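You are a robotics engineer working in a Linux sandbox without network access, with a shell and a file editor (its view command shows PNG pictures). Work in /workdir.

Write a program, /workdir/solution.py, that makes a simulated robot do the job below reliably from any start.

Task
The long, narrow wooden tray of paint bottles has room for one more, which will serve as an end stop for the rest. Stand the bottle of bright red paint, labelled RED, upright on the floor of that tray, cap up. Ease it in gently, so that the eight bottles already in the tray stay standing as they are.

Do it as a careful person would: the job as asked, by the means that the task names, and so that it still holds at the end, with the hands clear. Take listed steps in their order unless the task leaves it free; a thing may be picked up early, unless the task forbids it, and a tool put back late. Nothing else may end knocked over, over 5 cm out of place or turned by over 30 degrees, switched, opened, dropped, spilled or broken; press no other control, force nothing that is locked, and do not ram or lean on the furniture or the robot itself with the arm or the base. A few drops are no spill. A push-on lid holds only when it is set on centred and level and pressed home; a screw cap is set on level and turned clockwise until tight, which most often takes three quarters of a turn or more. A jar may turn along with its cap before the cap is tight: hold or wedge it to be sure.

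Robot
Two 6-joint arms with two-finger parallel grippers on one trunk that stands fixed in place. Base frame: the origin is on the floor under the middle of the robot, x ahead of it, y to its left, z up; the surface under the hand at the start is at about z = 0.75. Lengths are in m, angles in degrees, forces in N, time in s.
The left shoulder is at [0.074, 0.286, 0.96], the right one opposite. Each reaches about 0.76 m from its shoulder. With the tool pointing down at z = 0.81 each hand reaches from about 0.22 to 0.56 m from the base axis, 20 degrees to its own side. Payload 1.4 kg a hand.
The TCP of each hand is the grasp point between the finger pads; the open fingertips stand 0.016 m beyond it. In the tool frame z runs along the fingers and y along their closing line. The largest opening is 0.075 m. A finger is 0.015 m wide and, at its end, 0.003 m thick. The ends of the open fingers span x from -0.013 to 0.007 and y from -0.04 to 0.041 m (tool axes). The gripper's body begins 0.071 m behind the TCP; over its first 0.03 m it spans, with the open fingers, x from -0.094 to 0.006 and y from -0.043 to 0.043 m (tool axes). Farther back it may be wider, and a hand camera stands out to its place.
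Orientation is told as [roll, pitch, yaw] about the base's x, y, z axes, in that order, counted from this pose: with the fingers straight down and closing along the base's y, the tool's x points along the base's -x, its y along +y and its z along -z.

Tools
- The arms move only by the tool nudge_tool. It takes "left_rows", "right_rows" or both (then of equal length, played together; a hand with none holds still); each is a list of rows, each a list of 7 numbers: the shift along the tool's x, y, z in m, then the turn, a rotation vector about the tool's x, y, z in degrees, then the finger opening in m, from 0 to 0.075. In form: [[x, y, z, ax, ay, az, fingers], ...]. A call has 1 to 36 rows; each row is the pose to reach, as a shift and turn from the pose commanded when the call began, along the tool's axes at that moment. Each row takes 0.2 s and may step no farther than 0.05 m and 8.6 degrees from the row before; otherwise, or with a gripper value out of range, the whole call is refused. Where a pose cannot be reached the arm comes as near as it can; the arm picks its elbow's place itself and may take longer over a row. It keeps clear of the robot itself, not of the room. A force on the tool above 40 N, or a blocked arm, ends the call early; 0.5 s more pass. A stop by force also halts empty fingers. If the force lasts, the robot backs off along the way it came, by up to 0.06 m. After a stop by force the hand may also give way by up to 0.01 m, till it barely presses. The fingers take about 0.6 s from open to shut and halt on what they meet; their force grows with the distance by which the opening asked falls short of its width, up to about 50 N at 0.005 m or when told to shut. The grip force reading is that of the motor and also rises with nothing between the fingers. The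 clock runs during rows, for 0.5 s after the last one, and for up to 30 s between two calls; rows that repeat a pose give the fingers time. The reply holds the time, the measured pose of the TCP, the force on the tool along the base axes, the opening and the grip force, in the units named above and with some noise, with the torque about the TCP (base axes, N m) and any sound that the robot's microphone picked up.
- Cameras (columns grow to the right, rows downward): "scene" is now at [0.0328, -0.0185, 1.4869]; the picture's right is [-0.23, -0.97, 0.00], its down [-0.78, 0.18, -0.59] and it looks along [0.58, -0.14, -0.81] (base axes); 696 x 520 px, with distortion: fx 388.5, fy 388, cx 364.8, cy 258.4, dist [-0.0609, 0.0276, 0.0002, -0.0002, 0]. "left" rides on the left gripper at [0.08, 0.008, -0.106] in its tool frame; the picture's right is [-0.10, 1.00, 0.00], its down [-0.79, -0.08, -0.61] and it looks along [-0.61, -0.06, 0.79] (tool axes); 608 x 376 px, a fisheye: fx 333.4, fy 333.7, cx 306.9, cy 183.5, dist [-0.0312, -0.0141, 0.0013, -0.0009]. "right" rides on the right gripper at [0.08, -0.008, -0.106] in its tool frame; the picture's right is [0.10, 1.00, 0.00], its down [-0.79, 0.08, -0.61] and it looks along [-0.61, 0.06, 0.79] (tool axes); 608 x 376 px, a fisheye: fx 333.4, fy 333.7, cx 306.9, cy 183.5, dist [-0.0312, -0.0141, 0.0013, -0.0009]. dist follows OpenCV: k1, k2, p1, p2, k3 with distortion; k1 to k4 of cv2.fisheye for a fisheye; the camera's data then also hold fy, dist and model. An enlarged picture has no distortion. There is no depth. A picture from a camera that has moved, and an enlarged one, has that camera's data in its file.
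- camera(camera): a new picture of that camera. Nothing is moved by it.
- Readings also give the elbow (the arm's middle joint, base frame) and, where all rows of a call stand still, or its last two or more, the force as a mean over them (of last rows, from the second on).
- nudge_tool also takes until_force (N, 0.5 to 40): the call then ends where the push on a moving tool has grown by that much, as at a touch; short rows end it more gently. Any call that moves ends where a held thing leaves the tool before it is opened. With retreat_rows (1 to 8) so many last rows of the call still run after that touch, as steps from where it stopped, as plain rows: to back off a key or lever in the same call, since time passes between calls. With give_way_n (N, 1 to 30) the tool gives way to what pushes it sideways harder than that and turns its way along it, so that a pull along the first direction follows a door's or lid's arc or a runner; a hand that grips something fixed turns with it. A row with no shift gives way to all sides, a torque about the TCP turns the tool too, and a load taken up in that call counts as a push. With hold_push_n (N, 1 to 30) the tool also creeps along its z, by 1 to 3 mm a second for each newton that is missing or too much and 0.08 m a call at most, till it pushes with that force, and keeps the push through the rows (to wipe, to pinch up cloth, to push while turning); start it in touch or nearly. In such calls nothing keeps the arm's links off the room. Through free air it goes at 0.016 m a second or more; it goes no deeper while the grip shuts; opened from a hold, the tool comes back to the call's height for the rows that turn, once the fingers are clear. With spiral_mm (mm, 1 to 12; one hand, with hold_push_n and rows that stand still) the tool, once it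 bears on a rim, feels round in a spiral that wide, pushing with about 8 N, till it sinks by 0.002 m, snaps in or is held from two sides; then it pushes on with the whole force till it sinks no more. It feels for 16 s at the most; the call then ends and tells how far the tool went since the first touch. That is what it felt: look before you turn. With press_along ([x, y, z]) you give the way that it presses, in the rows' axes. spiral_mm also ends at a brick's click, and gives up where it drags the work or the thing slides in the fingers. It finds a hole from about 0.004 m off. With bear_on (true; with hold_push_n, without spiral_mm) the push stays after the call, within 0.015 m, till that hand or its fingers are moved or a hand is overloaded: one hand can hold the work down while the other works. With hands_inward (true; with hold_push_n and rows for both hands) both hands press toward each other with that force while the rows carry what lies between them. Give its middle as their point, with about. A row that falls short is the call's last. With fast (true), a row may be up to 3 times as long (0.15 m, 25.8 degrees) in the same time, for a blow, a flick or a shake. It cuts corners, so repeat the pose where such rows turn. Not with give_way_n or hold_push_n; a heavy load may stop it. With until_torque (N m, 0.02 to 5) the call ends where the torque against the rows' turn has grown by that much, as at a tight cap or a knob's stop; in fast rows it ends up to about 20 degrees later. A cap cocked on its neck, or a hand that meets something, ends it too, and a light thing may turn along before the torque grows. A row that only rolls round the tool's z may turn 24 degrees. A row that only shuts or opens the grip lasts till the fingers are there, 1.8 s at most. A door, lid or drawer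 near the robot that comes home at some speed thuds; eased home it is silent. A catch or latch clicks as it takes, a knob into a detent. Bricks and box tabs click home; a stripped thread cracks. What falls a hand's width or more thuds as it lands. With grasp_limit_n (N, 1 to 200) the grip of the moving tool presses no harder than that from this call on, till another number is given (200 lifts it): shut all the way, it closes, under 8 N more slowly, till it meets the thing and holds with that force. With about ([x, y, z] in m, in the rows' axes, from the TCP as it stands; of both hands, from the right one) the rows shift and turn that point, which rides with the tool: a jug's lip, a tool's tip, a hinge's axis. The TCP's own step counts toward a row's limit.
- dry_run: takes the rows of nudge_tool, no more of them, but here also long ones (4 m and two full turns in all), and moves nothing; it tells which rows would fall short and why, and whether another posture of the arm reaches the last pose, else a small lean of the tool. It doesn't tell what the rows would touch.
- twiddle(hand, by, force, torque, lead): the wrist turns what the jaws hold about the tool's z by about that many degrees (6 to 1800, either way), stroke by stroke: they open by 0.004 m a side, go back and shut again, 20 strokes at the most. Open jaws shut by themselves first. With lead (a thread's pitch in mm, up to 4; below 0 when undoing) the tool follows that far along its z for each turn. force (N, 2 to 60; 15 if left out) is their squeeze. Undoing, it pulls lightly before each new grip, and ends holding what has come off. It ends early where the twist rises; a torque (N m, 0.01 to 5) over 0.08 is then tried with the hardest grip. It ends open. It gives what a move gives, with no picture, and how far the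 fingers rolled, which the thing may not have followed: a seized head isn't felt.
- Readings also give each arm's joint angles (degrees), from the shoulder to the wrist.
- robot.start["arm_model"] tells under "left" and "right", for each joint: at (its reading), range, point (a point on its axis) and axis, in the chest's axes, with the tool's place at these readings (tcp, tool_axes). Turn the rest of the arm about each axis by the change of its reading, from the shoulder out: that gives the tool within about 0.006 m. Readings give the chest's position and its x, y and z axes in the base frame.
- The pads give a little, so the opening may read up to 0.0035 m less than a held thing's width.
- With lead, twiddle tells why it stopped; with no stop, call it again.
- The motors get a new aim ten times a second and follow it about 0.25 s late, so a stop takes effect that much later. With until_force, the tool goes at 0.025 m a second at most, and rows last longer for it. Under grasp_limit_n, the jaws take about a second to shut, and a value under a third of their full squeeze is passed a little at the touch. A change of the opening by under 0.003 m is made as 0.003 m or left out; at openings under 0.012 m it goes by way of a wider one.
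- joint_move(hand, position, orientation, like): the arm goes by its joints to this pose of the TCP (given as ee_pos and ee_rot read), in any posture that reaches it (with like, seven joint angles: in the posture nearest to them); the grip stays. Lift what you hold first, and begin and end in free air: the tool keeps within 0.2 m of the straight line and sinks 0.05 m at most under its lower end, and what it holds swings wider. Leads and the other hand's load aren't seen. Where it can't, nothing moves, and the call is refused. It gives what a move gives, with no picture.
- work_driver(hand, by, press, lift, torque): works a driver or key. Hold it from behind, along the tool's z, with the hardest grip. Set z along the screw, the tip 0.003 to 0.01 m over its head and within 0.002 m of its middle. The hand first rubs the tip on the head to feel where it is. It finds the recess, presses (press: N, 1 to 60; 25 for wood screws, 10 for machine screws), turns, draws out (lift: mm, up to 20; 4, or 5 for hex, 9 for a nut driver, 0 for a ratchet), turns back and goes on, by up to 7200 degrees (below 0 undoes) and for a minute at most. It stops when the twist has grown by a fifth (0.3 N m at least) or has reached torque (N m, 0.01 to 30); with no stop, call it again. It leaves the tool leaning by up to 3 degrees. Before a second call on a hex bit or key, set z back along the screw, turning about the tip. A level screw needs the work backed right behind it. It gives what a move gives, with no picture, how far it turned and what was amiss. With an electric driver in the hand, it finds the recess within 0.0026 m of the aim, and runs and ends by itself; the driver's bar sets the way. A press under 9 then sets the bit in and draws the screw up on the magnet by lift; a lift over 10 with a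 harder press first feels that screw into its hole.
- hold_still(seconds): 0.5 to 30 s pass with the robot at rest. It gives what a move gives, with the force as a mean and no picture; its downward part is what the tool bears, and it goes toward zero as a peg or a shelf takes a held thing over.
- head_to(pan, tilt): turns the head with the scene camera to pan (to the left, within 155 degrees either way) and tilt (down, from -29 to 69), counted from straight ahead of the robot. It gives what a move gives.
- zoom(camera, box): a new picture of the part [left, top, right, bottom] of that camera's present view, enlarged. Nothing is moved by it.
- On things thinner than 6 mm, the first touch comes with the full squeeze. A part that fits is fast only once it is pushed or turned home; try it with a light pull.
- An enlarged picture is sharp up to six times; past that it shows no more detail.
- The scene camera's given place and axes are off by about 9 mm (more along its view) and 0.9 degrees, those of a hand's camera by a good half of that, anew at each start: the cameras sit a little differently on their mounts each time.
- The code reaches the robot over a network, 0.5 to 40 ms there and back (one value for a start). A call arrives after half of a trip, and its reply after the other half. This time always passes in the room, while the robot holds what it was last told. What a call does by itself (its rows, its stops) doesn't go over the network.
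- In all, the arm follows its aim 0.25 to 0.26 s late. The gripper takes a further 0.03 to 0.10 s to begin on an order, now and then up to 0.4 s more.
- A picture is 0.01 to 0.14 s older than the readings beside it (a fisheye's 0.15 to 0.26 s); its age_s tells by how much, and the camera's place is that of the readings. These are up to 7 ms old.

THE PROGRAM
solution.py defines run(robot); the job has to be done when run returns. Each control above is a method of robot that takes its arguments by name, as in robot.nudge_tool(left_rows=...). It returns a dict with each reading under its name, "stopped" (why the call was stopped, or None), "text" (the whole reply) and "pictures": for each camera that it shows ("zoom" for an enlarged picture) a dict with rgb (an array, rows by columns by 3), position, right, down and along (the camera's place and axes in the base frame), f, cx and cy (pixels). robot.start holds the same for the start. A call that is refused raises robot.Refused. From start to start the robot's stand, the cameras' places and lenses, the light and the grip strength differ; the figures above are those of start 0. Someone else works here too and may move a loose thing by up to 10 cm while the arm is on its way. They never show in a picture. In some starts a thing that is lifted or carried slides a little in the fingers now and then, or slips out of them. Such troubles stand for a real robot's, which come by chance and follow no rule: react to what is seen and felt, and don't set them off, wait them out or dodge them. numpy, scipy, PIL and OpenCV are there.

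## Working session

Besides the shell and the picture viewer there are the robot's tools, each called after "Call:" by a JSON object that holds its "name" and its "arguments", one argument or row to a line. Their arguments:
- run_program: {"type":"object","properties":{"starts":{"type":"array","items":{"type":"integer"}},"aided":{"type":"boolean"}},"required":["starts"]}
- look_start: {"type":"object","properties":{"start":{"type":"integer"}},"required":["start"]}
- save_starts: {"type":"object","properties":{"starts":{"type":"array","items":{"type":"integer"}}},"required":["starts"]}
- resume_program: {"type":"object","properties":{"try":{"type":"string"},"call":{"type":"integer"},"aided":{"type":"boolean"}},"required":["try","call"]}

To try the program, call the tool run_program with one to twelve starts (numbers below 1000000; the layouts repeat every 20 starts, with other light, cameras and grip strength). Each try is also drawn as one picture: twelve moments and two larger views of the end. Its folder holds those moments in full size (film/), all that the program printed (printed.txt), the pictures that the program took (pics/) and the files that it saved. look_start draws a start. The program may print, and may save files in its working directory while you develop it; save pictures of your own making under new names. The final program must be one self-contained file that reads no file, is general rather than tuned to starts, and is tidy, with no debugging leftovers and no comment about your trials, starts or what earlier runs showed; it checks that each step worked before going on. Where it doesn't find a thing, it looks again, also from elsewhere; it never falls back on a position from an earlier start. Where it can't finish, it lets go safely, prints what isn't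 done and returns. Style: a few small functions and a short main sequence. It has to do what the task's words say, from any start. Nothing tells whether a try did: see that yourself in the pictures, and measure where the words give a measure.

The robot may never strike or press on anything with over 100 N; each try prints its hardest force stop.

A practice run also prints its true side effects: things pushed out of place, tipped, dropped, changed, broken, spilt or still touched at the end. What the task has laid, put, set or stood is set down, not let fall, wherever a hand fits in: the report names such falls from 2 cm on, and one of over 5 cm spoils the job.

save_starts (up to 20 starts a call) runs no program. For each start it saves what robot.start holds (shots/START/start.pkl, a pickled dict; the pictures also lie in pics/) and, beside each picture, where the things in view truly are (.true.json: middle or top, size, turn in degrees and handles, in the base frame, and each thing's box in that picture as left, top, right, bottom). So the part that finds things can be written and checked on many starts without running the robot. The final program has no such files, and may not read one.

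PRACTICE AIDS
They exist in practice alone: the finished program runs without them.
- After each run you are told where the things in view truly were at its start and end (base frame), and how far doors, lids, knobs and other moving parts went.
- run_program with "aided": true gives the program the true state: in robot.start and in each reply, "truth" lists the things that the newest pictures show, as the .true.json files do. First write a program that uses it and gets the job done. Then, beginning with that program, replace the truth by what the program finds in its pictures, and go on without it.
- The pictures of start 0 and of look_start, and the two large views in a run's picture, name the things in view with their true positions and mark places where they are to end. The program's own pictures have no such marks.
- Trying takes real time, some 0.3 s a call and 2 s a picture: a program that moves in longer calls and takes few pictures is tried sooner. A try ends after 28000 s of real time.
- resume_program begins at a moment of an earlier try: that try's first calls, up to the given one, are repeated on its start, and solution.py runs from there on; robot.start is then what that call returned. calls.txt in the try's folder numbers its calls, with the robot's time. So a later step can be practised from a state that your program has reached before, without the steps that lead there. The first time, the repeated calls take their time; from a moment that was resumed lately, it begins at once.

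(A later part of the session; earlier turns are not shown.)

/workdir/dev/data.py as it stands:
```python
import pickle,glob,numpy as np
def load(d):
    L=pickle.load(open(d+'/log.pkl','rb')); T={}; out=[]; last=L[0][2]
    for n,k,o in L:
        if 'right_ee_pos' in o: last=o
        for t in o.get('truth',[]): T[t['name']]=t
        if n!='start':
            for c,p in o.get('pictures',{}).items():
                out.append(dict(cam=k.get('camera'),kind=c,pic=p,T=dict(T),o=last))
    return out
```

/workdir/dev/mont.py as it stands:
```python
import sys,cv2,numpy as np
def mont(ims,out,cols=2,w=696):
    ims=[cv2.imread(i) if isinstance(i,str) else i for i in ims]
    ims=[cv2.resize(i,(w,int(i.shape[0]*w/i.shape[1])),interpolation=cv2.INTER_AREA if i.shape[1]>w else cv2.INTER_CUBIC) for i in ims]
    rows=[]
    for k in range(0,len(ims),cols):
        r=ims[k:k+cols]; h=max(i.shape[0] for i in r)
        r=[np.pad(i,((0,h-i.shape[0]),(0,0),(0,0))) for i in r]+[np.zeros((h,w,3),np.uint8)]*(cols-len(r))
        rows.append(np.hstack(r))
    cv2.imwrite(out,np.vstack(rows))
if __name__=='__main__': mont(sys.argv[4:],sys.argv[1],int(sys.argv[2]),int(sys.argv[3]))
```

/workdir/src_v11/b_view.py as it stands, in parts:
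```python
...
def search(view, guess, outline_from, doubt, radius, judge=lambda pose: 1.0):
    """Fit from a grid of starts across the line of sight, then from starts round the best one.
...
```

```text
truly, at the start (base frame, m): red paint bottle middle [0.44, -0.359, 0.793], turned 111.0 degrees; bottle tray top [0.495, 0.212, 0.754], turned -135.0 degrees; brown paint flip lid middle [0.416, 0.133, 0.849], turned to -0.0 degrees (shut 0.0, open 150.0); brown paint bottle cap middle [0.416, 0.133, 0.836], turned -135.0 degrees; rubber stamp middle [0.191, -0.728, 0.913], turned -125.0 degrees; rose window painting middle [0.344, -0.459, 0.758], turned -138.0 degrees; black paint flip lid middle [0.445, 0.162, 0.849], turned to -0.0 degrees (shut 0.0, open 150.0); black paint bottle cap middle [0.445, 0.162, 0.836], turned -135.0 degrees; brown paint bottle middle [0.416, 0.133, 0.797], turned -135.0 degrees; red paint flip lid middle [0.441, -0.359, 0.845], turned to -0.0 degrees (shut 0.0, open 150.0); white paint flip lid middle [0.474, 0.191, 0.849], turned to -0.0 degrees (shut 0.0, open 150.0); red paint bottle cap middle [0.44, -0.359, 0.832], turned 111.0 degrees; black paint bottle middle [0.445, 0.162, 0.797], turned -135.0 degrees; white paint bottle cap middle [0.474, 0.191, 0.836], turned -135.0 degrees; yellow paint flip lid middle [0.515, -0.432, 0.845], turned to -0.0 degrees (shut 0.0, open 150.0); orange-tipped pen cap middle [0.436, -0.397, 0.755], turned 119.0 degrees
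truly, at the end (base frame, m): red paint bottle middle [0.383, 0.1, 0.797], turned 159.0 degrees; rubber stamp middle [0.191, -0.728, 0.913], turned -125.0 degrees; rose window painting middle [0.344, -0.459, 0.758], turned -138.0 degrees; yellow paint flip lid middle [0.515, -0.432, 0.845], turned to -0.0 degrees (shut 0.0, open 150.0); yellow paint bottle cap middle [0.515, -0.432, 0.832], turned -178.0 degrees; orange-tipped pen middle [0.403, -0.35, 0.755], turned 118.0 degrees; orange-tipped pen cap middle [0.434, -0.397, 0.755], turned 117.0 degrees; short dotting tool middle [0.461, -0.561, 0.754], turned -17.0 degrees; yellow paint bottle middle [0.515, -0.432, 0.793], turned -178.0 degrees; teal paint flip lid middle [0.536, -0.365, 0.845], turned to -0.0 degrees (shut 0.0, open 150.0); teal paint bottle cap middle [0.536, -0.365, 0.832], turned 143.0 degrees; mount-board title card middle [0.088, -0.795, 0.881], turned -139.0 degrees; teal paint bottle middle [0.536, -0.365, 0.793], turned 143.0 degrees; red-tipped pen middle [0.54, -0.513, 0.755], turned 143.0 degrees; ink pad lid middle [0.18, -0.859, 0.894], turned to -0.0 degrees (shut 0.0, open 175.0); ink pad middle [0.18, -0.859, 0.886], turned -135.0 degrees
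truly, parts that move: brown paint flip lid turns from 0 (shut) to 150 (open) degrees: -0 at the start, -0 to -0 on the way, -0 at the end; black paint flip lid turns from 0 (shut) to 150 (open) degrees: -0 at the start, -0 to -0 on the way, -0 at the end; red paint flip lid turns from 0 (shut) to 150 (open) degrees: -0 at the start, -0 to -0 on the way, -0 at the end; white paint flip lid turns from 0 (shut) to 150 (open) degrees: -0 at the start, -0 to -0 on the way, -0 at the end; yellow paint flip lid turns from 0 (shut) to 150 (open) degrees: -0 at the start, -0 to -0 on the way, -0 at the end; teal paint flip lid turns from 0 (shut) to 150 (open) degrees: -0 at the start, -0 to -0 on the way, -0 at the end; pink paint flip lid turns from 0 (shut) to 150 (open) degrees: -0 at the start, -0 to -0 on the way, -0 at the end; purple paint flip lid turns from 0 (shut) to 150 (open) degrees: -0 at the start, -0 to -0 on the way, -0 at the end
The red bottle stands in the tray.

start 204: the program ran to its end; ended at 76 s after 84 calls; force stops 0; side effects: none; picture: runs/027_start204/film.png
truly, at the start (base frame, m): red paint bottle middle [0.476, -0.324, 0.793], turned 111.0 degrees; bottle tray top [0.53, 0.247, 0.754], turned -135.0 degrees; rubber stamp middle [0.226, -0.693, 0.913], turned -125.0 degrees; rose window painting middle [0.379, -0.424, 0.758], turned -138.0 degrees; short dotting tool middle [0.496, -0.526, 0.754], turned -17.0 degrees; brown paint flip lid middle [0.451, 0.169, 0.849], turned to -0.0 degrees (shut 0.0, open 150.0); brown paint bottle cap middle [0.451, 0.168, 0.836], turned -135.0 degrees; black paint flip lid middle [0.48, 0.198, 0.849], turned to -0.0 degrees (shut 0.0, open 150.0); brown paint bottle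 middle [0.451, 0.168, 0.797], turned -135.0 degrees; black paint bottle cap middle [0.48, 0.197, 0.836], turned -135.0 degrees; red paint flip lid middle [0.476, -0.324, 0.845], turned to -0.0 degrees (shut 0.0, open 150.0); red paint bottle cap middle [0.476, -0.324, 0.832], turned 111.0 degrees; mount-board title card middle [0.124, -0.76, 0.881], turned -139.0 degrees; yellow paint flip lid middle [0.55, -0.396, 0.845], turned to -0.0 degrees (shut 0.0, open 150.0); yellow paint bottle cap middle [0.55, -0.397, 0.832], turned -178.0 degrees; orange-tipped pen cap middle [0.471, -0.361, 0.755], turned 119.0 degrees
truly, at the end (base frame, m): red paint bottle middle [0.419, 0.139, 0.797], turned 162.0 degrees; rubber stamp middle [0.226, -0.693, 0.913], turned -125.0 degrees; rose window painting middle [0.379, -0.424, 0.758], turned -138.0 degrees; mount-board title card middle [0.124, -0.76, 0.881], turned -139.0 degrees; yellow paint flip lid middle [0.55, -0.396, 0.845], turned to -0.0 degrees (shut 0.0, open 150.0); short dotting tool middle [0.496, -0.526, 0.754], turned -17.0 degrees; orange-tipped pen cap middle [0.469, -0.362, 0.755], turned 121.0 degrees; orange-tipped pen middle [0.44, -0.315, 0.755], turned 121.0 degrees; yellow paint bottle cap middle [0.55, -0.397, 0.832], turned -178.0 degrees; ink pad lid middle [0.215, -0.823, 0.894], turned to -0.0 degrees (shut 0.0, open 175.0); ink pad middle [0.216, -0.824, 0.886], turned -135.0 degrees; card drawer middle [0.179, -0.767, 0.771], slid to 0.0 (shut 0.0, open 0.24); yellow paint bottle middle [0.55, -0.397, 0.793], turned -178.0 degrees; white paint flip lid middle [0.509, 0.227, 0.849], turned to -0.0 degrees (shut 0.0, open 150.0); teal paint flip lid middle [0.571, -0.33, 0.845], turned to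 -0.0 degrees (shut 0.0, open 150.0); black paint flip lid middle [0.48, 0.198, 0.849], turned to -0.0 degrees (shut 0.0, open 150.0)
truly, parts that move: brown paint flip lid turns from 0 (shut) to 150 (open) degrees: -0 at the start, -0 to -0 on the way, -0 at the end; black paint flip lid turns from 0 (shut) to 150 (open) degrees: -0 at the start, -0 to -0 on the way, -0 at the end; red paint flip lid turns from 0 (shut) to 150 (open) degrees: -0 at the start, -0 to -0 on the way, -0 at the end; yellow paint flip lid turns from 0 (shut) to 150 (open) degrees: -0 at the start, -0 to -0 on the way, -0 at the end; ink pad lid turns from 0 (shut) to 175 (open) degrees: -0 at the start, -0 to -0 on the way, -0 at the end; card drawer slides from 0 (shut) to 240 (open) mm: 0 at the start, 0 to 0 on the way, 0 at the end; white paint flip lid turns from 0 (shut) to 150 (open) degrees: -0 at the start, -0 to -0 on the way, -0 at the end; teal paint flip lid turns from 0 (shut) to 150 (open) degrees: -0 at the start, -0 to -0 on the way, -0 at the end
The red bottle stands in the tray.

start 205: the program ran to its end; ended at 78 s after 82 calls; force stops 0; side effects: none; picture: runs/027_start205/film.png
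truly, at the start (base frame, m): red paint bottle middle [0.476, -0.253, 0.793], turned 111.0 degrees; bottle tray top [0.53, 0.318, 0.754], turned -135.0 degrees; rubber stamp middle [0.226, -0.622, 0.913], turned -125.0 degrees; brown paint flip lid middle [0.451, 0.239, 0.849], turned to -0.0 degrees (shut 0.0, open 150.0); brown paint bottle cap middle [0.451, 0.239, 0.836], turned -135.0 degrees; black paint flip lid middle [0.48, 0.268, 0.849], turned to -0.0 degrees (shut 0.0, open 150.0); rose window painting middle [0.379, -0.353, 0.758], turned -138.0 degrees; black paint bottle cap middle [0.48, 0.268, 0.836], turned -135.0 degrees; brown paint bottle middle [0.451, 0.239, 0.797], turned -135.0 degrees; mount-board title card middle [0.124, -0.689, 0.881], turned -139.0 degrees; white paint flip lid middle [0.509, 0.297, 0.849], turned to -0.0 degrees (shut 0.0, open 150.0); black paint bottle middle [0.48, 0.268, 0.797], turned -135.0 degrees; white paint bottle cap middle [0.509, 0.297, 0.836], turned -135.0 degrees; short dotting tool middle [0.496, -0.455, 0.754], turned -17.0 degrees; ink pad lid middle [0.215, -0.753, 0.894], turned to -0.0 degrees (shut 0.0, open 175.0); ink pad middle [0.216, -0.753, 0.886], turned -135.0 degrees
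truly, at the end (base frame, m): red paint bottle middle [0.414, 0.204, 0.797], turned 159.0 degrees; rubber stamp middle [0.226, -0.622, 0.913], turned -125.0 degrees; mount-board title card middle [0.124, -0.689, 0.881], turned -139.0 degrees; ink pad lid middle [0.215, -0.753, 0.894], turned to -0.0 degrees (shut 0.0, open 175.0); ink pad middle [0.216, -0.753, 0.886], turned -135.0 degrees; rose window painting middle [0.379, -0.353, 0.758], turned -138.0 degrees; card drawer middle [0.179, -0.697, 0.771], slid to 0.0 (shut 0.0, open 0.24); black paint flip lid middle [0.48, 0.268, 0.849], turned to -0.0 degrees (shut 0.0, open 150.0); brown paint flip lid middle [0.451, 0.239, 0.849], turned to -0.0 degrees (shut 0.0, open 150.0); white paint flip lid middle [0.509, 0.297, 0.849], turned to -0.0 degrees (shut 0.0, open 150.0); red paint flip lid middle [0.414, 0.204, 0.849], turned to -0.0 degrees (shut 0.0, open 150.0); black paint bottle cap middle [0.48, 0.268, 0.836], turned -135.0 degrees; brown paint bottle cap middle [0.451, 0.239, 0.836], turned -135.0 degrees; white paint bottle cap middle [0.509, 0.297, 0.836], turned -135.0 degrees; red paint bottle cap middle [0.414, 0.204, 0.836], turned 159.0 degrees; pink paint flip lid middle [0.538, 0.326, 0.849], turned to -0.0 degrees (shut 0.0, open 150.0)
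truly, parts that move: brown paint flip lid turns from 0 (shut) to 150 (open) degrees: -0 at the start, -0 to -0 on the way, -0 at the end; black paint flip lid turns from 0 (shut) to 150 (open) degrees: -0 at the start, -0 to -0 on the way, -0 at the end; white paint flip lid turns from 0 (shut) to 150 (open) degrees: -0 at the start, -0 to -0 on the way, -0 at the end; ink pad lid turns from 0 (shut) to 175 (open) degrees: -0 at the start, -0 to -0 on the way, -0 at the end; red paint flip lid turns from 0 (shut) to 150 (open) degrees: -0 at the start, -0 to -0 on the way, -0 at the end; card drawer slides from 0 (shut) to 240 (open) mm: 0 at the start, 0 to 0 on the way, 0 at the end; yellow paint flip lid turns from 0 (shut) to 150 (open) degrees: -0 at the start, -0 to -0 on the way, -0 at the end; pink paint flip lid turns from 0 (shut) to 150 (open) degrees: -0 at the start, -0 to -0 on the way, -0 at the end
The red bottle stands in the tray.

start 206: the program ran to its end; ended at 75 s after 82 calls; force stops 0; side effects: none; picture: runs/027_start206/film.png
truly, at the start (base frame, m): red paint bottle middle [0.44, -0.359, 0.793], turned 111.0 degrees; bottle tray top [0.495, 0.212, 0.754], turned -135.0 degrees; brown paint flip lid middle [0.416, 0.133, 0.849], turned to -0.0 degrees (shut 0.0, open 150.0); brown paint bottle cap middle [0.416, 0.133, 0.836], turned -135.0 degrees; black paint flip lid middle [0.445, 0.162, 0.849], turned to -0.0 degrees (shut 0.0, open 150.0); black paint bottle cap middle [0.445, 0.162, 0.836], turned -135.0 degrees; white paint flip lid middle [0.474, 0.191, 0.849], turned to -0.0 degrees (shut 0.0, open 150.0); brown paint bottle middle [0.416, 0.133, 0.797], turned -135.0 degrees; white paint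 bottle cap middle [0.474, 0.191, 0.836], turned -135.0 degrees; black paint bottle middle [0.445, 0.162, 0.797], turned -135.0 degrees; pink paint flip lid middle [0.502, 0.22, 0.849], turned to -0.0 degrees (shut 0.0, open 150.0); white paint bottle middle [0.474, 0.191, 0.797], turned -135.0 degrees; pink paint bottle cap middle [0.503, 0.22, 0.836], turned -135.0 degrees; pink paint bottle middle [0.503, 0.22, 0.797], turned -135.0 degrees; purple paint flip lid middle [0.531, 0.249, 0.849], turned to -0.0 degrees (shut 0.0, open 150.0); red paint flip lid middle [0.441, -0.359, 0.845], turned to -0.0 degrees (shut 0.0, open 150.0)
truly, at the end (base frame, m): red paint bottle middle [0.386, 0.102, 0.797], turned 167.0 degrees; rubber stamp middle [0.191, -0.728, 0.913], turned -125.0 degrees; rose window painting middle [0.344, -0.459, 0.758], turned -138.0 degrees; yellow paint flip lid middle [0.515, -0.432, 0.845], turned to -0.0 degrees (shut 0.0, open 150.0); yellow paint bottle cap middle [0.515, -0.432, 0.832], turned -178.0 degrees; orange-tipped pen middle [0.405, -0.35, 0.755], turned 121.0 degrees; orange-tipped pen cap middle [0.434, -0.397, 0.755], turned 120.0 degrees; short dotting tool middle [0.461, -0.561, 0.754], turned -17.0 degrees; mount-board title card middle [0.088, -0.795, 0.881], turned -139.0 degrees; yellow paint bottle middle [0.515, -0.432, 0.793], turned -178.0 degrees; teal paint flip lid middle [0.536, -0.365, 0.845], turned to -0.0 degrees (shut 0.0, open 150.0); teal paint bottle cap middle [0.536, -0.365, 0.832], turned 143.0 degrees; ink pad lid middle [0.18, -0.859, 0.894], turned to -0.0 degrees (shut 0.0, open 175.0); ink pad middle [0.18, -0.859, 0.886], turned -135.0 degrees; pink paint flip lid middle [0.503, 0.22, 0.849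], turned to -0.0 degrees (shut 0.0, open 150.0); white paint flip lid middle [0.474, 0.191, 0.849], turned to -0.0 degrees (shut 0.0, open 150.0)
truly, parts that move: brown paint flip lid turns from 0 (shut) to 150 (open) degrees: -0 at the start, -0 to -0 on the way, -0 at the end; black paint flip lid turns from 0 (shut) to 150 (open) degrees: -0 at the start, -0 to -0 on the way, -0 at the end; white paint flip lid turns from 0 (shut) to 150 (open) degrees: -0 at the start, -0 to -0 on the way, -0 at the end; pink paint flip lid turns from 0 (shut) to 150 (open) degrees: -0 at the start, -0 to -0 on the way, -0 at the end; purple paint flip lid turns from 0 (shut) to 150 (open) degrees: -0 at the start, -0 to -0 on the way, -0 at the end; red paint flip lid turns from 0 (shut) to 150 (open) degrees: -0 at the start, -0 to -0 on the way, -0 at the end; teal paint flip lid turns from 0 (shut) to 150 (open) degrees: -0 at the start, -0 to -0 on the way, -0 at the end; yellow paint flip lid turns from 0 (shut) to 150 (open) degrees: -0 at the start, -0 to -0 on the way, -0 at the end
The red bottle stands in the tray.

start 207: the program ran to its end; ended at 74 s after 79 calls; force stops 0; side effects: none; picture: runs/027_start207/film.png
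truly, at the start (base frame, m): red paint bottle middle [0.476, -0.324, 0.793], turned 111.0 degrees; bottle tray top [0.53, 0.247, 0.754], turned -135.0 degrees; rubber stamp middle [0.226, -0.693, 0.913], turned -125.0 degrees; brown paint flip lid middle [0.451, 0.169, 0.849], turned to -0.0 degrees (shut 0.0, open 150.0); brown paint bottle cap middle [0.451, 0.168, 0.836], turned -135.0 degrees; black paint flip lid middle [0.48, 0.198, 0.849], turned to -0.0 degrees (shut 0.0, open 150.0); rose window painting middle [0.379, -0.424, 0.758], turned -138.0 degrees; black paint bottle cap middle [0.48, 0.197, 0.836], turned -135.0 degrees; brown paint bottle middle [0.451, 0.168, 0.797], turned -135.0 degrees; white paint flip lid middle [0.509, 0.227, 0.849], turned to -0.0 degrees (shut 0.0, open 150.0); short dotting tool middle [0.496, -0.526, 0.754], turned -17.0 degrees; white paint bottle cap middle [0.509, 0.226, 0.836], turned -135.0 degrees; black paint bottle middle [0.48, 0.197, 0.797], turned -135.0 degrees; white paint bottle middle [0.509, 0.226, 0.797], turned -135.0 degrees; red paint flip lid middle [0.476, -0.324, 0.845], turned to -0.0 degrees (shut 0.0, open 150.0); mount-board title card middle [0.124, -0.76, 0.881], turned -139.0 degrees
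truly, at the end (base frame, m): red paint bottle middle [0.417, 0.131, 0.797], turned 161.0 degrees; rubber stamp middle [0.226, -0.693, 0.913], turned -125.0 degrees; rose window painting middle [0.379, -0.424, 0.758], turned -138.0 degrees; mount-board title card middle [0.124, -0.76, 0.881], turned -139.0 degrees; short dotting tool middle [0.496, -0.526, 0.754], turned -17.0 degrees; yellow paint flip lid middle [0.55, -0.396, 0.845], turned to -0.0 degrees (shut 0.0, open 150.0); ink pad lid middle [0.215, -0.823, 0.894], turned to -0.0 degrees (shut 0.0, open 175.0); ink pad middle [0.216, -0.824, 0.886], turned -135.0 degrees; orange-tipped pen cap middle [0.47, -0.362, 0.755], turned 120.0 degrees; yellow paint bottle cap middle [0.55, -0.397, 0.832], turned -178.0 degrees; orange-tipped pen middle [0.441, -0.314, 0.755], turned 120.0 degrees; card drawer middle [0.179, -0.767, 0.771], slid to 0.0 (shut 0.0, open 0.24); white paint flip lid middle [0.509, 0.227, 0.849], turned to -0.0 degrees (shut 0.0, open 150.0); yellow paint bottle middle [0.55, -0.397, 0.793], turned -178.0 degrees; black paint flip lid middle [0.48, 0.198, 0.849], turned to -0.0 degrees (shut 0.0, open 150.0); pink paint flip lid middle [0.538, 0.256, 0.849], turned to -0.0 degrees (shut 0.0, open 150.0)
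truly, parts that move: brown paint flip lid turns from 0 (shut) to 150 (open) degrees: -0 at the start, -0 to -0 on the way, -0 at the end; black paint flip lid turns from 0 (shut) to 150 (open) degrees: -0 at the start, -0 to -0 on the way, -0 at the end; white paint flip lid turns from 0 (shut) to 150 (open) degrees: -0 at the start, -0 to -0 on the way, -0 at the end; red paint flip lid turns from 0 (shut) to 150 (open) degrees: -0 at the start, -0 to -0 on the way, -0 at the end; yellow paint flip lid turns from 0 (shut) to 150 (open) degrees: -0 at the start, -0 to -0 on the way, -0 at the end; ink pad lid turns from 0 (shut) to 175 (open) degrees: -0 at the start, -0 to -0 on the way, -0 at the end; card drawer slides from 0 (shut) to 240 (open) mm: 0 at the start, 0 to 0 on the way, 0 at the end; teal paint flip lid turns from 0 (shut) to 150 (open) degrees: -0 at the start, -0 to -0 on the way, -0 at the end
The red bottle stands in the tray.

start 208: the program ran to its end; ended at 76 s after 80 calls; force stops 0; side effects: none; picture: runs/027_start208/film.png
truly, at the start (base frame, m): red paint bottle middle [0.476, -0.253, 0.793], turned 111.0 degrees; brown paint flip lid middle [0.451, 0.239, 0.849], turned to -0.0 degrees (shut 0.0, open 150.0); brown paint bottle cap middle [0.451, 0.239, 0.836], turned -135.0 degrees; red paint flip lid middle [0.476, -0.253, 0.845], turned to -0.0 degrees (shut 0.0, open 150.0); red paint bottle cap middle [0.476, -0.253, 0.832], turned 111.0 degrees; black paint flip lid middle [0.48, 0.268, 0.849], turned to -0.0 degrees (shut 0.0, open 150.0); orange-tipped pen middle [0.443, -0.243, 0.755], turned 119.0 degrees; butterfly painting middle [0.519, -0.099, 0.758], turned -135.0 degrees; black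 paint bottle cap middle [0.48, 0.268, 0.836], turned -135.0 degrees; brown paint bottle middle [0.451, 0.239, 0.797], turned -135.0 degrees; white paint flip lid middle [0.509, 0.297, 0.849], turned to -0.0 degrees (shut 0.0, open 150.0); black paint bottle middle [0.48, 0.268, 0.797], turned -135.0 degrees; white paint bottle cap middle [0.509, 0.297, 0.836], turned -135.0 degrees; orange-tipped pen cap middle [0.471, -0.291, 0.755], turned 119.0 degrees; white paint bottle middle [0.509, 0.297, 0.797], turned -135.0 degrees; rose window painting middle [0.379, -0.353, 0.758], turned -138.0 degrees
truly, at the end (base frame, m): red paint bottle middle [0.414, 0.205, 0.797], turned 161.0 degrees; rubber stamp middle [0.226, -0.622, 0.913], turned -125.0 degrees; mount-board title card middle [0.124, -0.689, 0.881], turned -139.0 degrees; ink pad lid middle [0.215, -0.753, 0.894], turned to -0.0 degrees (shut 0.0, open 175.0); ink pad middle [0.216, -0.753, 0.886], turned -135.0 degrees; card drawer middle [0.179, -0.697, 0.771], slid to 0.0 (shut 0.0, open 0.24); rose window painting middle [0.379, -0.353, 0.758], turned -138.0 degrees; short dotting tool middle [0.496, -0.455, 0.754], turned -17.0 degrees; black paint flip lid middle [0.48, 0.268, 0.849], turned to -0.0 degrees (shut 0.0, open 150.0); brown paint flip lid middle [0.451, 0.239, 0.849], turned to -0.0 degrees (shut 0.0, open 150.0); white paint flip lid middle [0.509, 0.297, 0.849], turned to -0.0 degrees (shut 0.0, open 150.0); red paint flip lid middle [0.414, 0.206, 0.849], turned to -0.0 degrees (shut 0.0, open 150.0); black paint bottle cap middle [0.48, 0.268, 0.836], turned -135.0 degrees; brown paint bottle cap middle [0.451, 0.239, 0.836], turned -135.0 degrees; white paint bottle cap middle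 [0.509, 0.297, 0.836], turned -135.0 degrees; red paint bottle cap middle [0.414, 0.205, 0.836], turned 161.0 degrees
truly, parts that move: brown paint flip lid turns from 0 (shut) to 150 (open) degrees: -0 at the start, -0 to -0 on the way, -0 at the end; red paint flip lid turns from 0 (shut) to 150 (open) degrees: -0 at the start, -0 to -0 on the way, -0 at the end; black paint flip lid turns from 0 (shut) to 150 (open) degrees: -0 at the start, -0 to -0 on the way, -0 at the end; white paint flip lid turns from 0 (shut) to 150 (open) degrees: -0 at the start, -0 to -0 on the way, -0 at the end; yellow paint flip lid turns from 0 (shut) to 150 (open) degrees: -0 at the start, -0 to -0 on the way, -0 at the end; ink pad lid turns from 0 (shut) to 175 (open) degrees: -0 at the start, -0 to -0 on the way, -0 at the end; card drawer slides from 0 (shut) to 240 (open) mm: 0 at the start, 0 to 0 on the way, 0 at the end; pink paint flip lid turns from 0 (shut) to 150 (open) degrees: -0 at the start, -0 to -0 on the way, -0 at the end
The red bottle stands in the tray.

start 209: the program ran to its end; ended at 104 s after 117 calls; force stops 0; side effects: none; picture: runs/027_start209/film.png
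truly, at the start (base frame, m): red paint bottle middle [0.44, -0.359, 0.793], turned 111.0 degrees; bottle tray top [0.495, 0.212, 0.754], turned -135.0 degrees; brown paint flip lid middle [0.416, 0.133, 0.849], turned to -0.0 degrees (shut 0.0, open 150.0); brown paint bottle cap middle [0.416, 0.133, 0.836], turned -135.0 degrees; black paint flip lid middle [0.445, 0.162, 0.849], turned to -0.0 degrees (shut 0.0, open 150.0); brown paint bottle middle [0.416, 0.133, 0.797], turned -135.0 degrees; black paint bottle cap middle [0.445, 0.162, 0.836], turned -135.0 degrees; rubber stamp middle [0.191, -0.728, 0.913], turned -125.0 degrees; rose window painting middle [0.344, -0.459, 0.758], turned -138.0 degrees; black paint bottle middle [0.445, 0.162, 0.797], turned -135.0 degrees; white paint flip lid middle [0.474, 0.191, 0.849], turned to -0.0 degrees (shut 0.0, open 150.0); white paint bottle cap middle [0.474, 0.191, 0.836], turned -135.0 degrees; short dotting tool middle [0.461, -0.561, 0.754], turned -17.0 degrees; white paint bottle middle [0.474, 0.191, 0.797], turned -135.0 degrees; pink paint flip lid middle [0.502, 0.22, 0.849], turned to -0.0 degrees (shut 0.0, open 150.0); pink paint bottle cap middle [0.503, 0.22, 0.836], turned -135.0 degrees
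truly, at the end (base frame, m): red paint bottle middle [0.384, 0.103, 0.797], turned 164.0 degrees; rubber stamp middle [0.191, -0.728, 0.913], turned -125.0 degrees; rose window painting middle [0.344, -0.459, 0.758], turned -138.0 degrees; yellow paint flip lid middle [0.515, -0.432, 0.845], turned to -0.0 degrees (shut 0.0, open 150.0); yellow paint bottle cap middle [0.515, -0.432, 0.832], turned -178.0 degrees; orange-tipped pen middle [0.404, -0.35, 0.755], turned 121.0 degrees; orange-tipped pen cap middle [0.434, -0.397, 0.755], turned 121.0 degrees; short dotting tool middle [0.461, -0.561, 0.754], turned -17.0 degrees; teal paint flip lid middle [0.536, -0.365, 0.845], turned to -0.0 degrees (shut 0.0, open 150.0); yellow paint bottle middle [0.515, -0.432, 0.793], turned -178.0 degrees; teal paint bottle cap middle [0.536, -0.365, 0.832], turned 143.0 degrees; mount-board title card middle [0.088, -0.795, 0.881], turned -139.0 degrees; teal paint bottle middle [0.536, -0.365, 0.793], turned 143.0 degrees; red-tipped pen middle [0.54, -0.513, 0.755], turned 143.0 degrees; ink pad lid middle [0.18, -0.859, 0.894], turned to -0.0 degrees (shut 0.0, open 175.0); ink pad middle [0.18, -0.859, 0.886], turned -135.0 degrees
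truly, parts that move: brown paint flip lid turns from 0 (shut) to 150 (open) degrees: -0 at the start, -0 to -0 on the way, -0 at the end; black paint flip lid turns from 0 (shut) to 150 (open) degrees: -0 at the start, -0 to -0 on the way, -0 at the end; white paint flip lid turns from 0 (shut) to 150 (open) degrees: -0 at the start, -0 to -0 on the way, -0 at the end; pink paint flip lid turns from 0 (shut) to 150 (open) degrees: -0 at the start, -0 to -0 on the way, -0 at the end; red paint flip lid turns from 0 (shut) to 150 (open) degrees: -0 at the start, -0 to -0 on the way, -0 at the end; yellow paint flip lid turns from 0 (shut) to 150 (open) degrees: -0 at the start, -0 to -0 on the way, -0 at the end; ink pad lid turns from 0 (shut) to 175 (open) degrees: -0 at the start, -0 to -0 on the way, -0 at the end; teal paint flip lid turns from 0 (shut) to 150 (open) degrees: -0 at the start, -0 to -0 on the way, -0 at the end
Attempt 1: the bottle has slid down in the fingers
The red bottle stands in the tray.

start 210: the program ran to its end; ended at 77 s after 85 calls; force stops 0; side effects: none; picture: runs/027_start210/film.png
truly, at the start (base frame, m): red paint bottle middle [0.476, -0.324, 0.793], turned 111.0 degrees; bottle tray top [0.53, 0.247, 0.754], turned -135.0 degrees; red paint flip lid middle [0.476, -0.324, 0.845], turned to -0.0 degrees (shut 0.0, open 150.0); red paint bottle cap middle [0.476, -0.324, 0.832], turned 111.0 degrees; butterfly painting middle [0.519, -0.17, 0.758], turned -135.0 degrees; orange-tipped pen middle [0.443, -0.314, 0.755], turned 119.0 degrees; brown paint flip lid middle [0.451, 0.169, 0.849], turned to -0.0 degrees (shut 0.0, open 150.0); brown paint bottle cap middle [0.451, 0.168, 0.836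], turned -135.0 degrees; teal paint flip lid middle [0.571, -0.33, 0.845], turned to -0.0 degrees (shut 0.0, open 150.0); teal paint bottle cap middle [0.572, -0.33, 0.832], turned 143.0 degrees; orange-tipped pen cap middle [0.471, -0.361, 0.755], turned 119.0 degrees; black paint flip lid middle [0.48, 0.198, 0.849], turned to -0.0 degrees (shut 0.0, open 150.0); brown paint bottle middle [0.451, 0.168, 0.797], turned -135.0 degrees; teal paint bottle middle [0.572, -0.33, 0.793], turned 143.0 degrees; black paint bottle cap middle [0.48, 0.197, 0.836], turned -135.0 degrees; yellow paint flip lid middle [0.55, -0.396, 0.845], turned to -0.0 degrees (shut 0.0, open 150.0)
truly, at the end (base frame, m): red paint bottle middle [0.418, 0.135, 0.797], turned 162.0 degrees; rubber stamp middle [0.226, -0.693, 0.913], turned -125.0 degrees; rose window painting middle [0.379, -0.424, 0.758], turned -138.0 degrees; mount-board title card middle [0.124, -0.76, 0.881], turned -139.0 degrees; yellow paint flip lid middle [0.55, -0.396, 0.845], turned to -0.0 degrees (shut 0.0, open 150.0); short dotting tool middle [0.496, -0.526, 0.754], turned -17.0 degrees; orange-tipped pen cap middle [0.469, -0.362, 0.755], turned 121.0 degrees; orange-tipped pen middle [0.44, -0.315, 0.755], turned 121.0 degrees; ink pad lid middle [0.215, -0.823, 0.894], turned to -0.0 degrees (shut 0.0, open 175.0); yellow paint bottle cap middle [0.55, -0.397, 0.832], turned -178.0 degrees; ink pad middle [0.216, -0.824, 0.886], turned -135.0 degrees; card drawer middle [0.179, -0.767, 0.771], slid to 0.0 (shut 0.0, open 0.24); yellow paint bottle middle [0.55, -0.397, 0.793], turned -178.0 degrees; teal paint flip lid middle [0.571, -0.33, 0.845], turned to -0.0 degrees (shut 0.0, open 150.0); white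 paint flip lid middle [0.509, 0.227, 0.849], turned to -0.0 degrees (shut 0.0, open 150.0); black paint flip lid middle [0.48, 0.198, 0.849], turned to -0.0 degrees (shut 0.0, open 150.0)
truly, parts that move: red paint flip lid turns from 0 (shut) to 150 (open) degrees: -0 at the start, -0 to -0 on the way, -0 at the end; brown paint flip lid turns from 0 (shut) to 150 (open) degrees: -0 at the start, -0 to -0 on the way, -0 at the end; teal paint flip lid turns from 0 (shut) to 150 (open) degrees: -0 at the start, -0 to -0 on the way, -0 at the end; black paint flip lid turns from 0 (shut) to 150 (open) degrees: -0 at the start, -0 to -0 on the way, -0 at the end; yellow paint flip lid turns from 0 (shut) to 150 (open) degrees: -0 at the start, -0 to -0 on the way, -0 at the end; ink pad lid turns from 0 (shut) to 175 (open) degrees: -0 at the start, -0 to -0 on the way, -0 at the end; card drawer slides from 0 (shut) to 240 (open) mm: 0 at the start, 0 to 0 on the way, 0 at the end; white paint flip lid turns from 0 (shut) to 150 (open) degrees: -0 at the start, -0 to -0 on the way, -0 at the end
The red bottle stands in the tray.

start 211: the program ran to its end; ended at 78 s after 83 calls; force stops 0; side effects: none; picture: runs/027_start211/film.png
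truly, at the start (base frame, m): red paint bottle middle [0.476, -0.253, 0.793], turned 111.0 degrees; brown paint flip lid middle [0.451, 0.239, 0.849], turned to -0.0 degrees (shut 0.0, open 150.0); brown paint bottle cap middle [0.451, 0.239, 0.836], turned -135.0 degrees; brown paint bottle middle [0.451, 0.239, 0.797], turned -135.0 degrees; black paint flip lid middle [0.48, 0.268, 0.849], turned to -0.0 degrees (shut 0.0, open 150.0); black paint bottle cap middle [0.48, 0.268, 0.836], turned -135.0 degrees; black paint bottle middle [0.48, 0.268, 0.797], turned -135.0 degrees; white paint flip lid middle [0.509, 0.297, 0.849], turned to -0.0 degrees (shut 0.0, open 150.0); white paint bottle cap middle [0.509, 0.297, 0.836], turned -135.0 degrees; red paint flip lid middle [0.476, -0.253, 0.845], turned to -0.0 degrees (shut 0.0, open 150.0); red paint bottle cap middle [0.476, -0.253, 0.832], turned 111.0 degrees; white paint bottle middle [0.509, 0.297, 0.797], turned -135.0 degrees; orange-tipped pen middle [0.443, -0.243, 0.755], turned 119.0 degrees; pink paint flip lid middle [0.538, 0.326, 0.849], turned to -0.0 degrees (shut 0.0, open 150.0); pink paint bottle cap middle [0.538, 0.326, 0.836], turned -135.0 degrees; butterfly painting middle [0.519, -0.099, 0.758], turned -135.0 degrees
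truly, at the end (base frame, m): red paint bottle middle [0.417, 0.21, 0.797], turned 161.0 degrees; rubber stamp middle [0.226, -0.622, 0.913], turned -125.0 degrees; mount-board title card middle [0.124, -0.689, 0.881], turned -139.0 degrees; ink pad lid middle [0.215, -0.753, 0.894], turned to -0.0 degrees (shut 0.0, open 175.0); ink pad middle [0.216, -0.753, 0.886], turned -135.0 degrees; rose window painting middle [0.379, -0.353, 0.758], turned -138.0 degrees; card drawer middle [0.179, -0.697, 0.771], slid to 0.0 (shut 0.0, open 0.24); black paint flip lid middle [0.48, 0.268, 0.849], turned to -0.0 degrees (shut 0.0, open 150.0); brown paint flip lid middle [0.451, 0.239, 0.849], turned to -0.0 degrees (shut 0.0, open 150.0); red paint flip lid middle [0.417, 0.21, 0.849], turned to -0.0 degrees (shut 0.0, open 150.0); white paint flip lid middle [0.509, 0.297, 0.849], turned to -0.0 degrees (shut 0.0, open 150.0); short dotting tool middle [0.496, -0.455, 0.754], turned -17.0 degrees; black paint bottle cap middle [0.48, 0.268, 0.836], turned -135.0 degrees; brown paint bottle cap middle [0.451, 0.239, 0.836], turned -135.0 degrees; red paint bottle cap middle [0.417, 0.21, 0.836], turned 161.0 degrees; white paint bottle cap middle [0.509, 0.297, 0.836], turned -135.0 degrees
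truly, parts that move: brown paint flip lid turns from 0 (shut) to 150 (open) degrees: -0 at the start, -0 to -0 on the way, -0 at the end; black paint flip lid turns from 0 (shut) to 150 (open) degrees: -0 at the start, -0 to -0 on the way, -0 at the end; white paint flip lid turns from 0 (shut) to 150 (open) degrees: -0 at the start, -0 to -0 on the way, -0 at the end; red paint flip lid turns from 0 (shut) to 150 (open) degrees: -0 at the start, -0 to -0 on the way, -0 at the end; pink paint flip lid turns from 0 (shut) to 150 (open) degrees: -0 at the start, -0 to -0 on the way, -0 at the end; teal paint flip lid turns from 0 (shut) to 150 (open) degrees: -0 at the start, -0 to -0 on the way, -0 at the end; yellow paint flip lid turns from 0 (shut) to 150 (open) degrees: -0 at the start, -0 to -0 on the way, -0 at the end; card drawer slides from 0 (shut) to 240 (open) mm: 0 at the start, 0 to 0 on the way, 0 at the end
The red bottle stands in the tray.
```

```bash
cd /workdir; cut -c1-110 runs/027_start200/calls.txt | sed -n 20,75p; ls runs/027_start200/pics | head -80 | tr '\n' ' '; ls dev
```

```text
20 20.2 s camera
21 21.1 s nudge_tool
22 22.2 s nudge_tool
23 22.2 s camera
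24 23.7 s nudge_tool
25 23.7 s camera
26 24.7 s nudge_tool
27 24.7 s camera
28 26.0 s nudge_tool
29 26.0 s camera
30 27.3 s nudge_tool
31 27.3 s camera
32 28.6 s nudge_tool
33 28.6 s camera
34 29.9 s nudge_tool
35 29.9 s camera
36 31.2 s nudge_tool
37 31.2 s camera
38 32.5 s nudge_tool
39 32.5 s camera
40 33.8 s nudge_tool
41 33.8 s camera
42 35.1 s nudge_tool
43 35.2 s camera
44 37.4 s head_to
45 37.4 s camera
46 37.7 s zoom
47 41.1 s nudge_tool
48 41.8 s nudge_tool
49 42.5 s nudge_tool
50 43.3 s nudge_tool
51 44.0 s nudge_tool
52 44.7 s nudge_tool
53 45.4 s nudge_tool
54 46.1 s nudge_tool
55 46.8 s nudge_tool
56 47.5 s nudge_tool
57 48.2 s nudge_tool
58 49.0 s nudge_tool
59 49.7 s nudge_tool
60 50.7 s nudge_tool
61 51.6 s nudge_tool
62 52.7 s nudge_tool
63 53.8 s nudge_tool
64 54.9 s nudge_tool
65 56.0 s nudge_tool
66 56.8 s nudge_tool
67 57.5 s nudge_tool
68 58.2 s nudge_tool
69 58.9 s nudge_tool
70 59.7 s nudge_tool
71 60.4 s nudge_tool
72 61.1 s nudge_tool
73 61.8 s nudge_tool
74 62.5 s nudge_tool
75 63.2 s nudge_tool
000_left.json 000_left.png 000_right.json 000_right.png 000_scene.json 000_scene.png 006_scene.json 006_scene.png 007_zoom.json 007_zoom.png 009_scene.json 009_scene.png 010_zoom.json 010_zoom.png 013_right.json 013_right.png 016_right.json 016_right.png 018_right.json 018_right.png 020_right.json 020_right.png 022_right.json 022_right.png 026_right.json 026_right.png 028_right.json 028_right.png 030_right.json 030_right.png 032_right.json 032_right.png 035_right.json 035_right.png 037_right.json 037_right.png 039_right.json 039_right.png 041_right.json 041_right.png 044_right.json 044_right.png 046_right.json 046_right.png 048_right.json 048_right.png 050_scene.json 050_scene.png 051_zoom.json 051_zoom.png 098_scene.json 098_scene.png 099_zoom.json 099_zoom.png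 101_scene.json 101_scene.png 102_zoom.json 102_zoom.png 105_right.json 105_right.png 108_right.json 108_right.png 110_right.json 110_right.png 112_right.json 112_right.png 114_right.json 114_right.png 120_right.json 120_right.png 122_right.json 122_right.png 125_right.json 125_right.png 127_right.json 127_right.png 130_right.json 130_right.png 132_right.json 132_right.png cam.py
data.py
e1.py
e2.py
e3.py
hist.py
kin.py
lag.py
lib0.py
marg.py
mont.py
ov.py
reach.py
reach2.py
reach3.py
reach4.py
rel.py
slip.py
sum.py
t1.py
t10.py
t2.py
t3.py
t4.py
t5.py
t6.py
t7.py
t8.py
t9.py
vt.py
wrap.py
x_cap.py
x_moved.py
x_near.py
x_press.py
x_putdown.py
```

View /workdir/runs/027_start200/film.png

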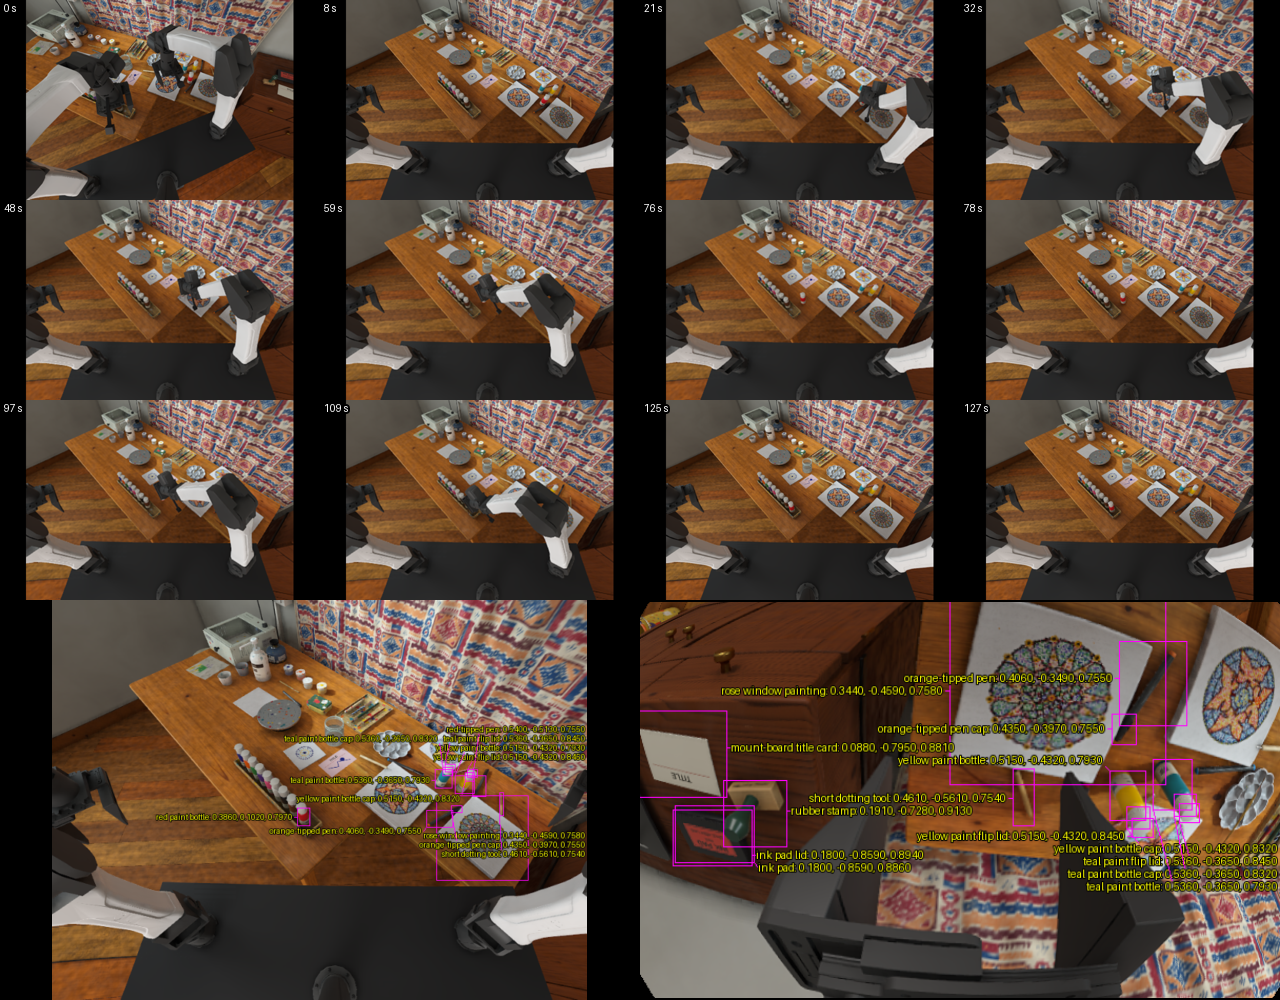

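```bash
cd /workdir; cat runs/027_start200/pics/048_right.json; cat dev/vt.py | head -40; cat dev/ov.py | head -30
```

```text
{"position": [0.3775, -0.1656, 0.8528], "right": [-0.475, 0.8774, -0.0676], "down": [0.1135, 0.1373, 0.984], "along": [0.8726, 0.4597, -0.1648], "f": 333.4, "cx": 306.9, "cy": 183.5, "fy": 333.7, "dist": [-0.0312, -0.0141, 0.0013, -0.0009], "model": "fisheye", "age_s": 0.194}import sys,glob,time
sys.path.insert(0,'/workdir/dev')
for f in sorted(glob.glob('/workdir/src/[a-y]*.py')): exec(open(f).read())
from data import load; from mont import mont
np.set_printoptions(precision=1,suppress=True,linewidth=170)
def dots(pic,view,items,s=2,crop=None):
    im=cv2.resize(np.ascontiguousarray(pic['rgb'][...,::-1]),None,fx=s,fy=s,interpolation=cv2.INTER_CUBIC)
    im=(255*(im/255.)**.8).astype(np.uint8)
    for pose,ol,col in items:
        for u in view.project(pose.out(ol[:,:3])):
            if abs(u).max()<5000: cv2.circle(im,tuple(np.round(((u+.5)*s-.5)*4).astype(int)),5,col,-1,cv2.LINE_AA,2)
    if crop is not None:
        c=(np.array(crop[:2])*s).astype(int); h=int(crop[2]*s); im=np.pad(im,((h,h),(h,h),(0,0)))[c[1]:c[1]+2*h,c[0]:c[0]+2*h]
    return im
def toolpose(o): return Pose(np.array(o['right_ee_pos']),Rotation.from_euler('xyz',o['right_ee_rot'],degrees=True).as_matrix()@np.diag([-1.,1,-1]))
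import sys,pickle
for f in ('kin','cam'): exec(open(f'/workdir/dev/{f}.py').read())
sys.path.insert(0,'/workdir/dev')
from mont import mont
np.set_printoptions(precision=4,suppress=True,linewidth=170)
def circle(c,r,n=40):
    a=np.linspace(0,2*np.pi,n); return np.array(c)+r*np.c_[np.cos(a),np.sin(a),0*a]
def draw(im,uv,col=(0,255,0),s=1):
    cv2.polylines(im,[np.round(((uv+.5)*s-.5)*8).astype(np.int32)],False,col,1,cv2.LINE_AA,3)
def overlay(pic,T,s=1):
    cam=Cam(pic); im=cv2.resize(np.ascontiguousarray(pic['rgb'][...,::-1]),None,fx=s,fy=s,interpolation=cv2.INTER_CUBIC)
    for n,t in T.items():
        if n.endswith('paint bottle'):
            c=np.array(t['centre'])
            for dz,r in((-.043,.0165),(.03,.0165),(.059,.014)):
                P=circle(c+[0,0,dz],r)
                if ((P-cam.p)@cam.R[:,2]>0).all(): draw(im,cam.proj(P),s=s)
        if n=='bottle tray':
            c=np.array(t.get('centre',t.get('top')));u=np.array([-1,-1,0])/2**.5;v=np.array([1,-1,0])/2**.5
            for l,w in((.205,.033),(.198,.026)):
                C=[c*[1,1,0]+[0,0,.776]+a*l*u+b*w*v for a,b in((1,1),(1,-1),(-1,-1),(-1,1),(1,1))]
                P=np.vstack([np.linspace(C[i],C[i+1],30) for i in range(4)])
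                if ((P-cam.p)@cam.R[:,2]>0).all(): draw(im,cam.proj(P),(255,255,0),s=s)
    return im
if __name__=='__main__':
    L=pickle.load(open(sys.argv[1]+'/log.pkl','rb')); T={}
    for n,k,o in L:
        for t in o.get('truth',[]): T.setdefault(t['name'],t)
    ims=[]
    for n,k,o in L[1:]:
```

View /workdir/runs/027_start200/pics/048_right.png

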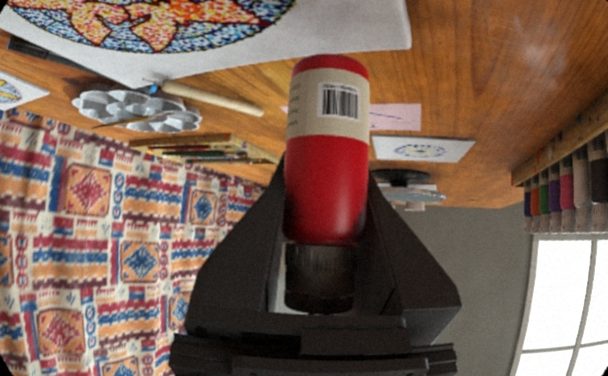

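```bash
cd /workdir; cat > dev/t11.py <<'E'
import glob,re,numpy as np
rows=[]
for f in sorted(glob.glob('/workdir/runs/0[12][0-9]_start*/dbg.txt')):
    run=int(f.split('/')[-2][:3]); st=int(f.split('start')[-1].split('/')[0])
    if run<17: continue
    sec=None; q=None
    for l in open(f):
        if l.startswith('=='): sec=l[3:].strip(); q=None
        if sec!='carry': continue
        m=re.search(r'fit_tray ([\d.]+)',l)
        if m: q=float(m.group(1))
        m=re.search(r'hop from \[(.*?)\]',l)
        if m and q is not None:
            p=np.array(m.group(1).split(),float); rows.append((st%20%3,np.linalg.norm(p-[43,np.copysign(75,p[1]),38]),q,run)); q=None
R=np.array(rows)
for s in range(3):
    print('stand',s)
    for a in range(0,170,15):
        k=R[(R[:,0]==s)&(R[:,1]>=a)&(R[:,1]<a+15)]
        if len(k): print(' ',a,len(k),np.sort(k[:,2])[:8])
E
python3 dev/t11.py
```

```text
stand 0
  15 3 [0.49 0.49 0.5 ]
  30 2 [0.49 0.5 ]
  60 3 [0.49 0.52 0.53]
  90 2 [0.53 0.54]
  105 1 [0.56]
  120 2 [0.57 0.62]
  135 1 [0.57]
  150 1 [0.49]
stand 1
  15 2 [0.5  0.55]
  45 1 [0.51]
  75 1 [0.49]
  105 1 [0.52]
  150 1 [0.55]
stand 2
  0 1 [0.61]
  15 12 [0.52 0.53 0.53 0.55 0.55 0.55 0.55 0.55]
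  30 5 [0.49 0.54 0.54 0.58 0.6 ]
  45 6 [0.54 0.55 0.55 0.56 0.58 0.59]
  60 5 [0.54 0.56 0.56 0.57 0.58]
  75 5 [0.56 0.56 0.58 0.58 0.6 ]
  90 8 [0.51 0.53 0.55 0.56 0.56 0.57 0.57 0.58]
  105 5 [0.54 0.55 0.57 0.59 0.59]
  120 8 [0.55 0.56 0.56 0.57 0.58 0.58 0.58 0.6 ]
  135 2 [0.5 0.6]
  150 4 [0.5  0.53 0.53 0.56]
```

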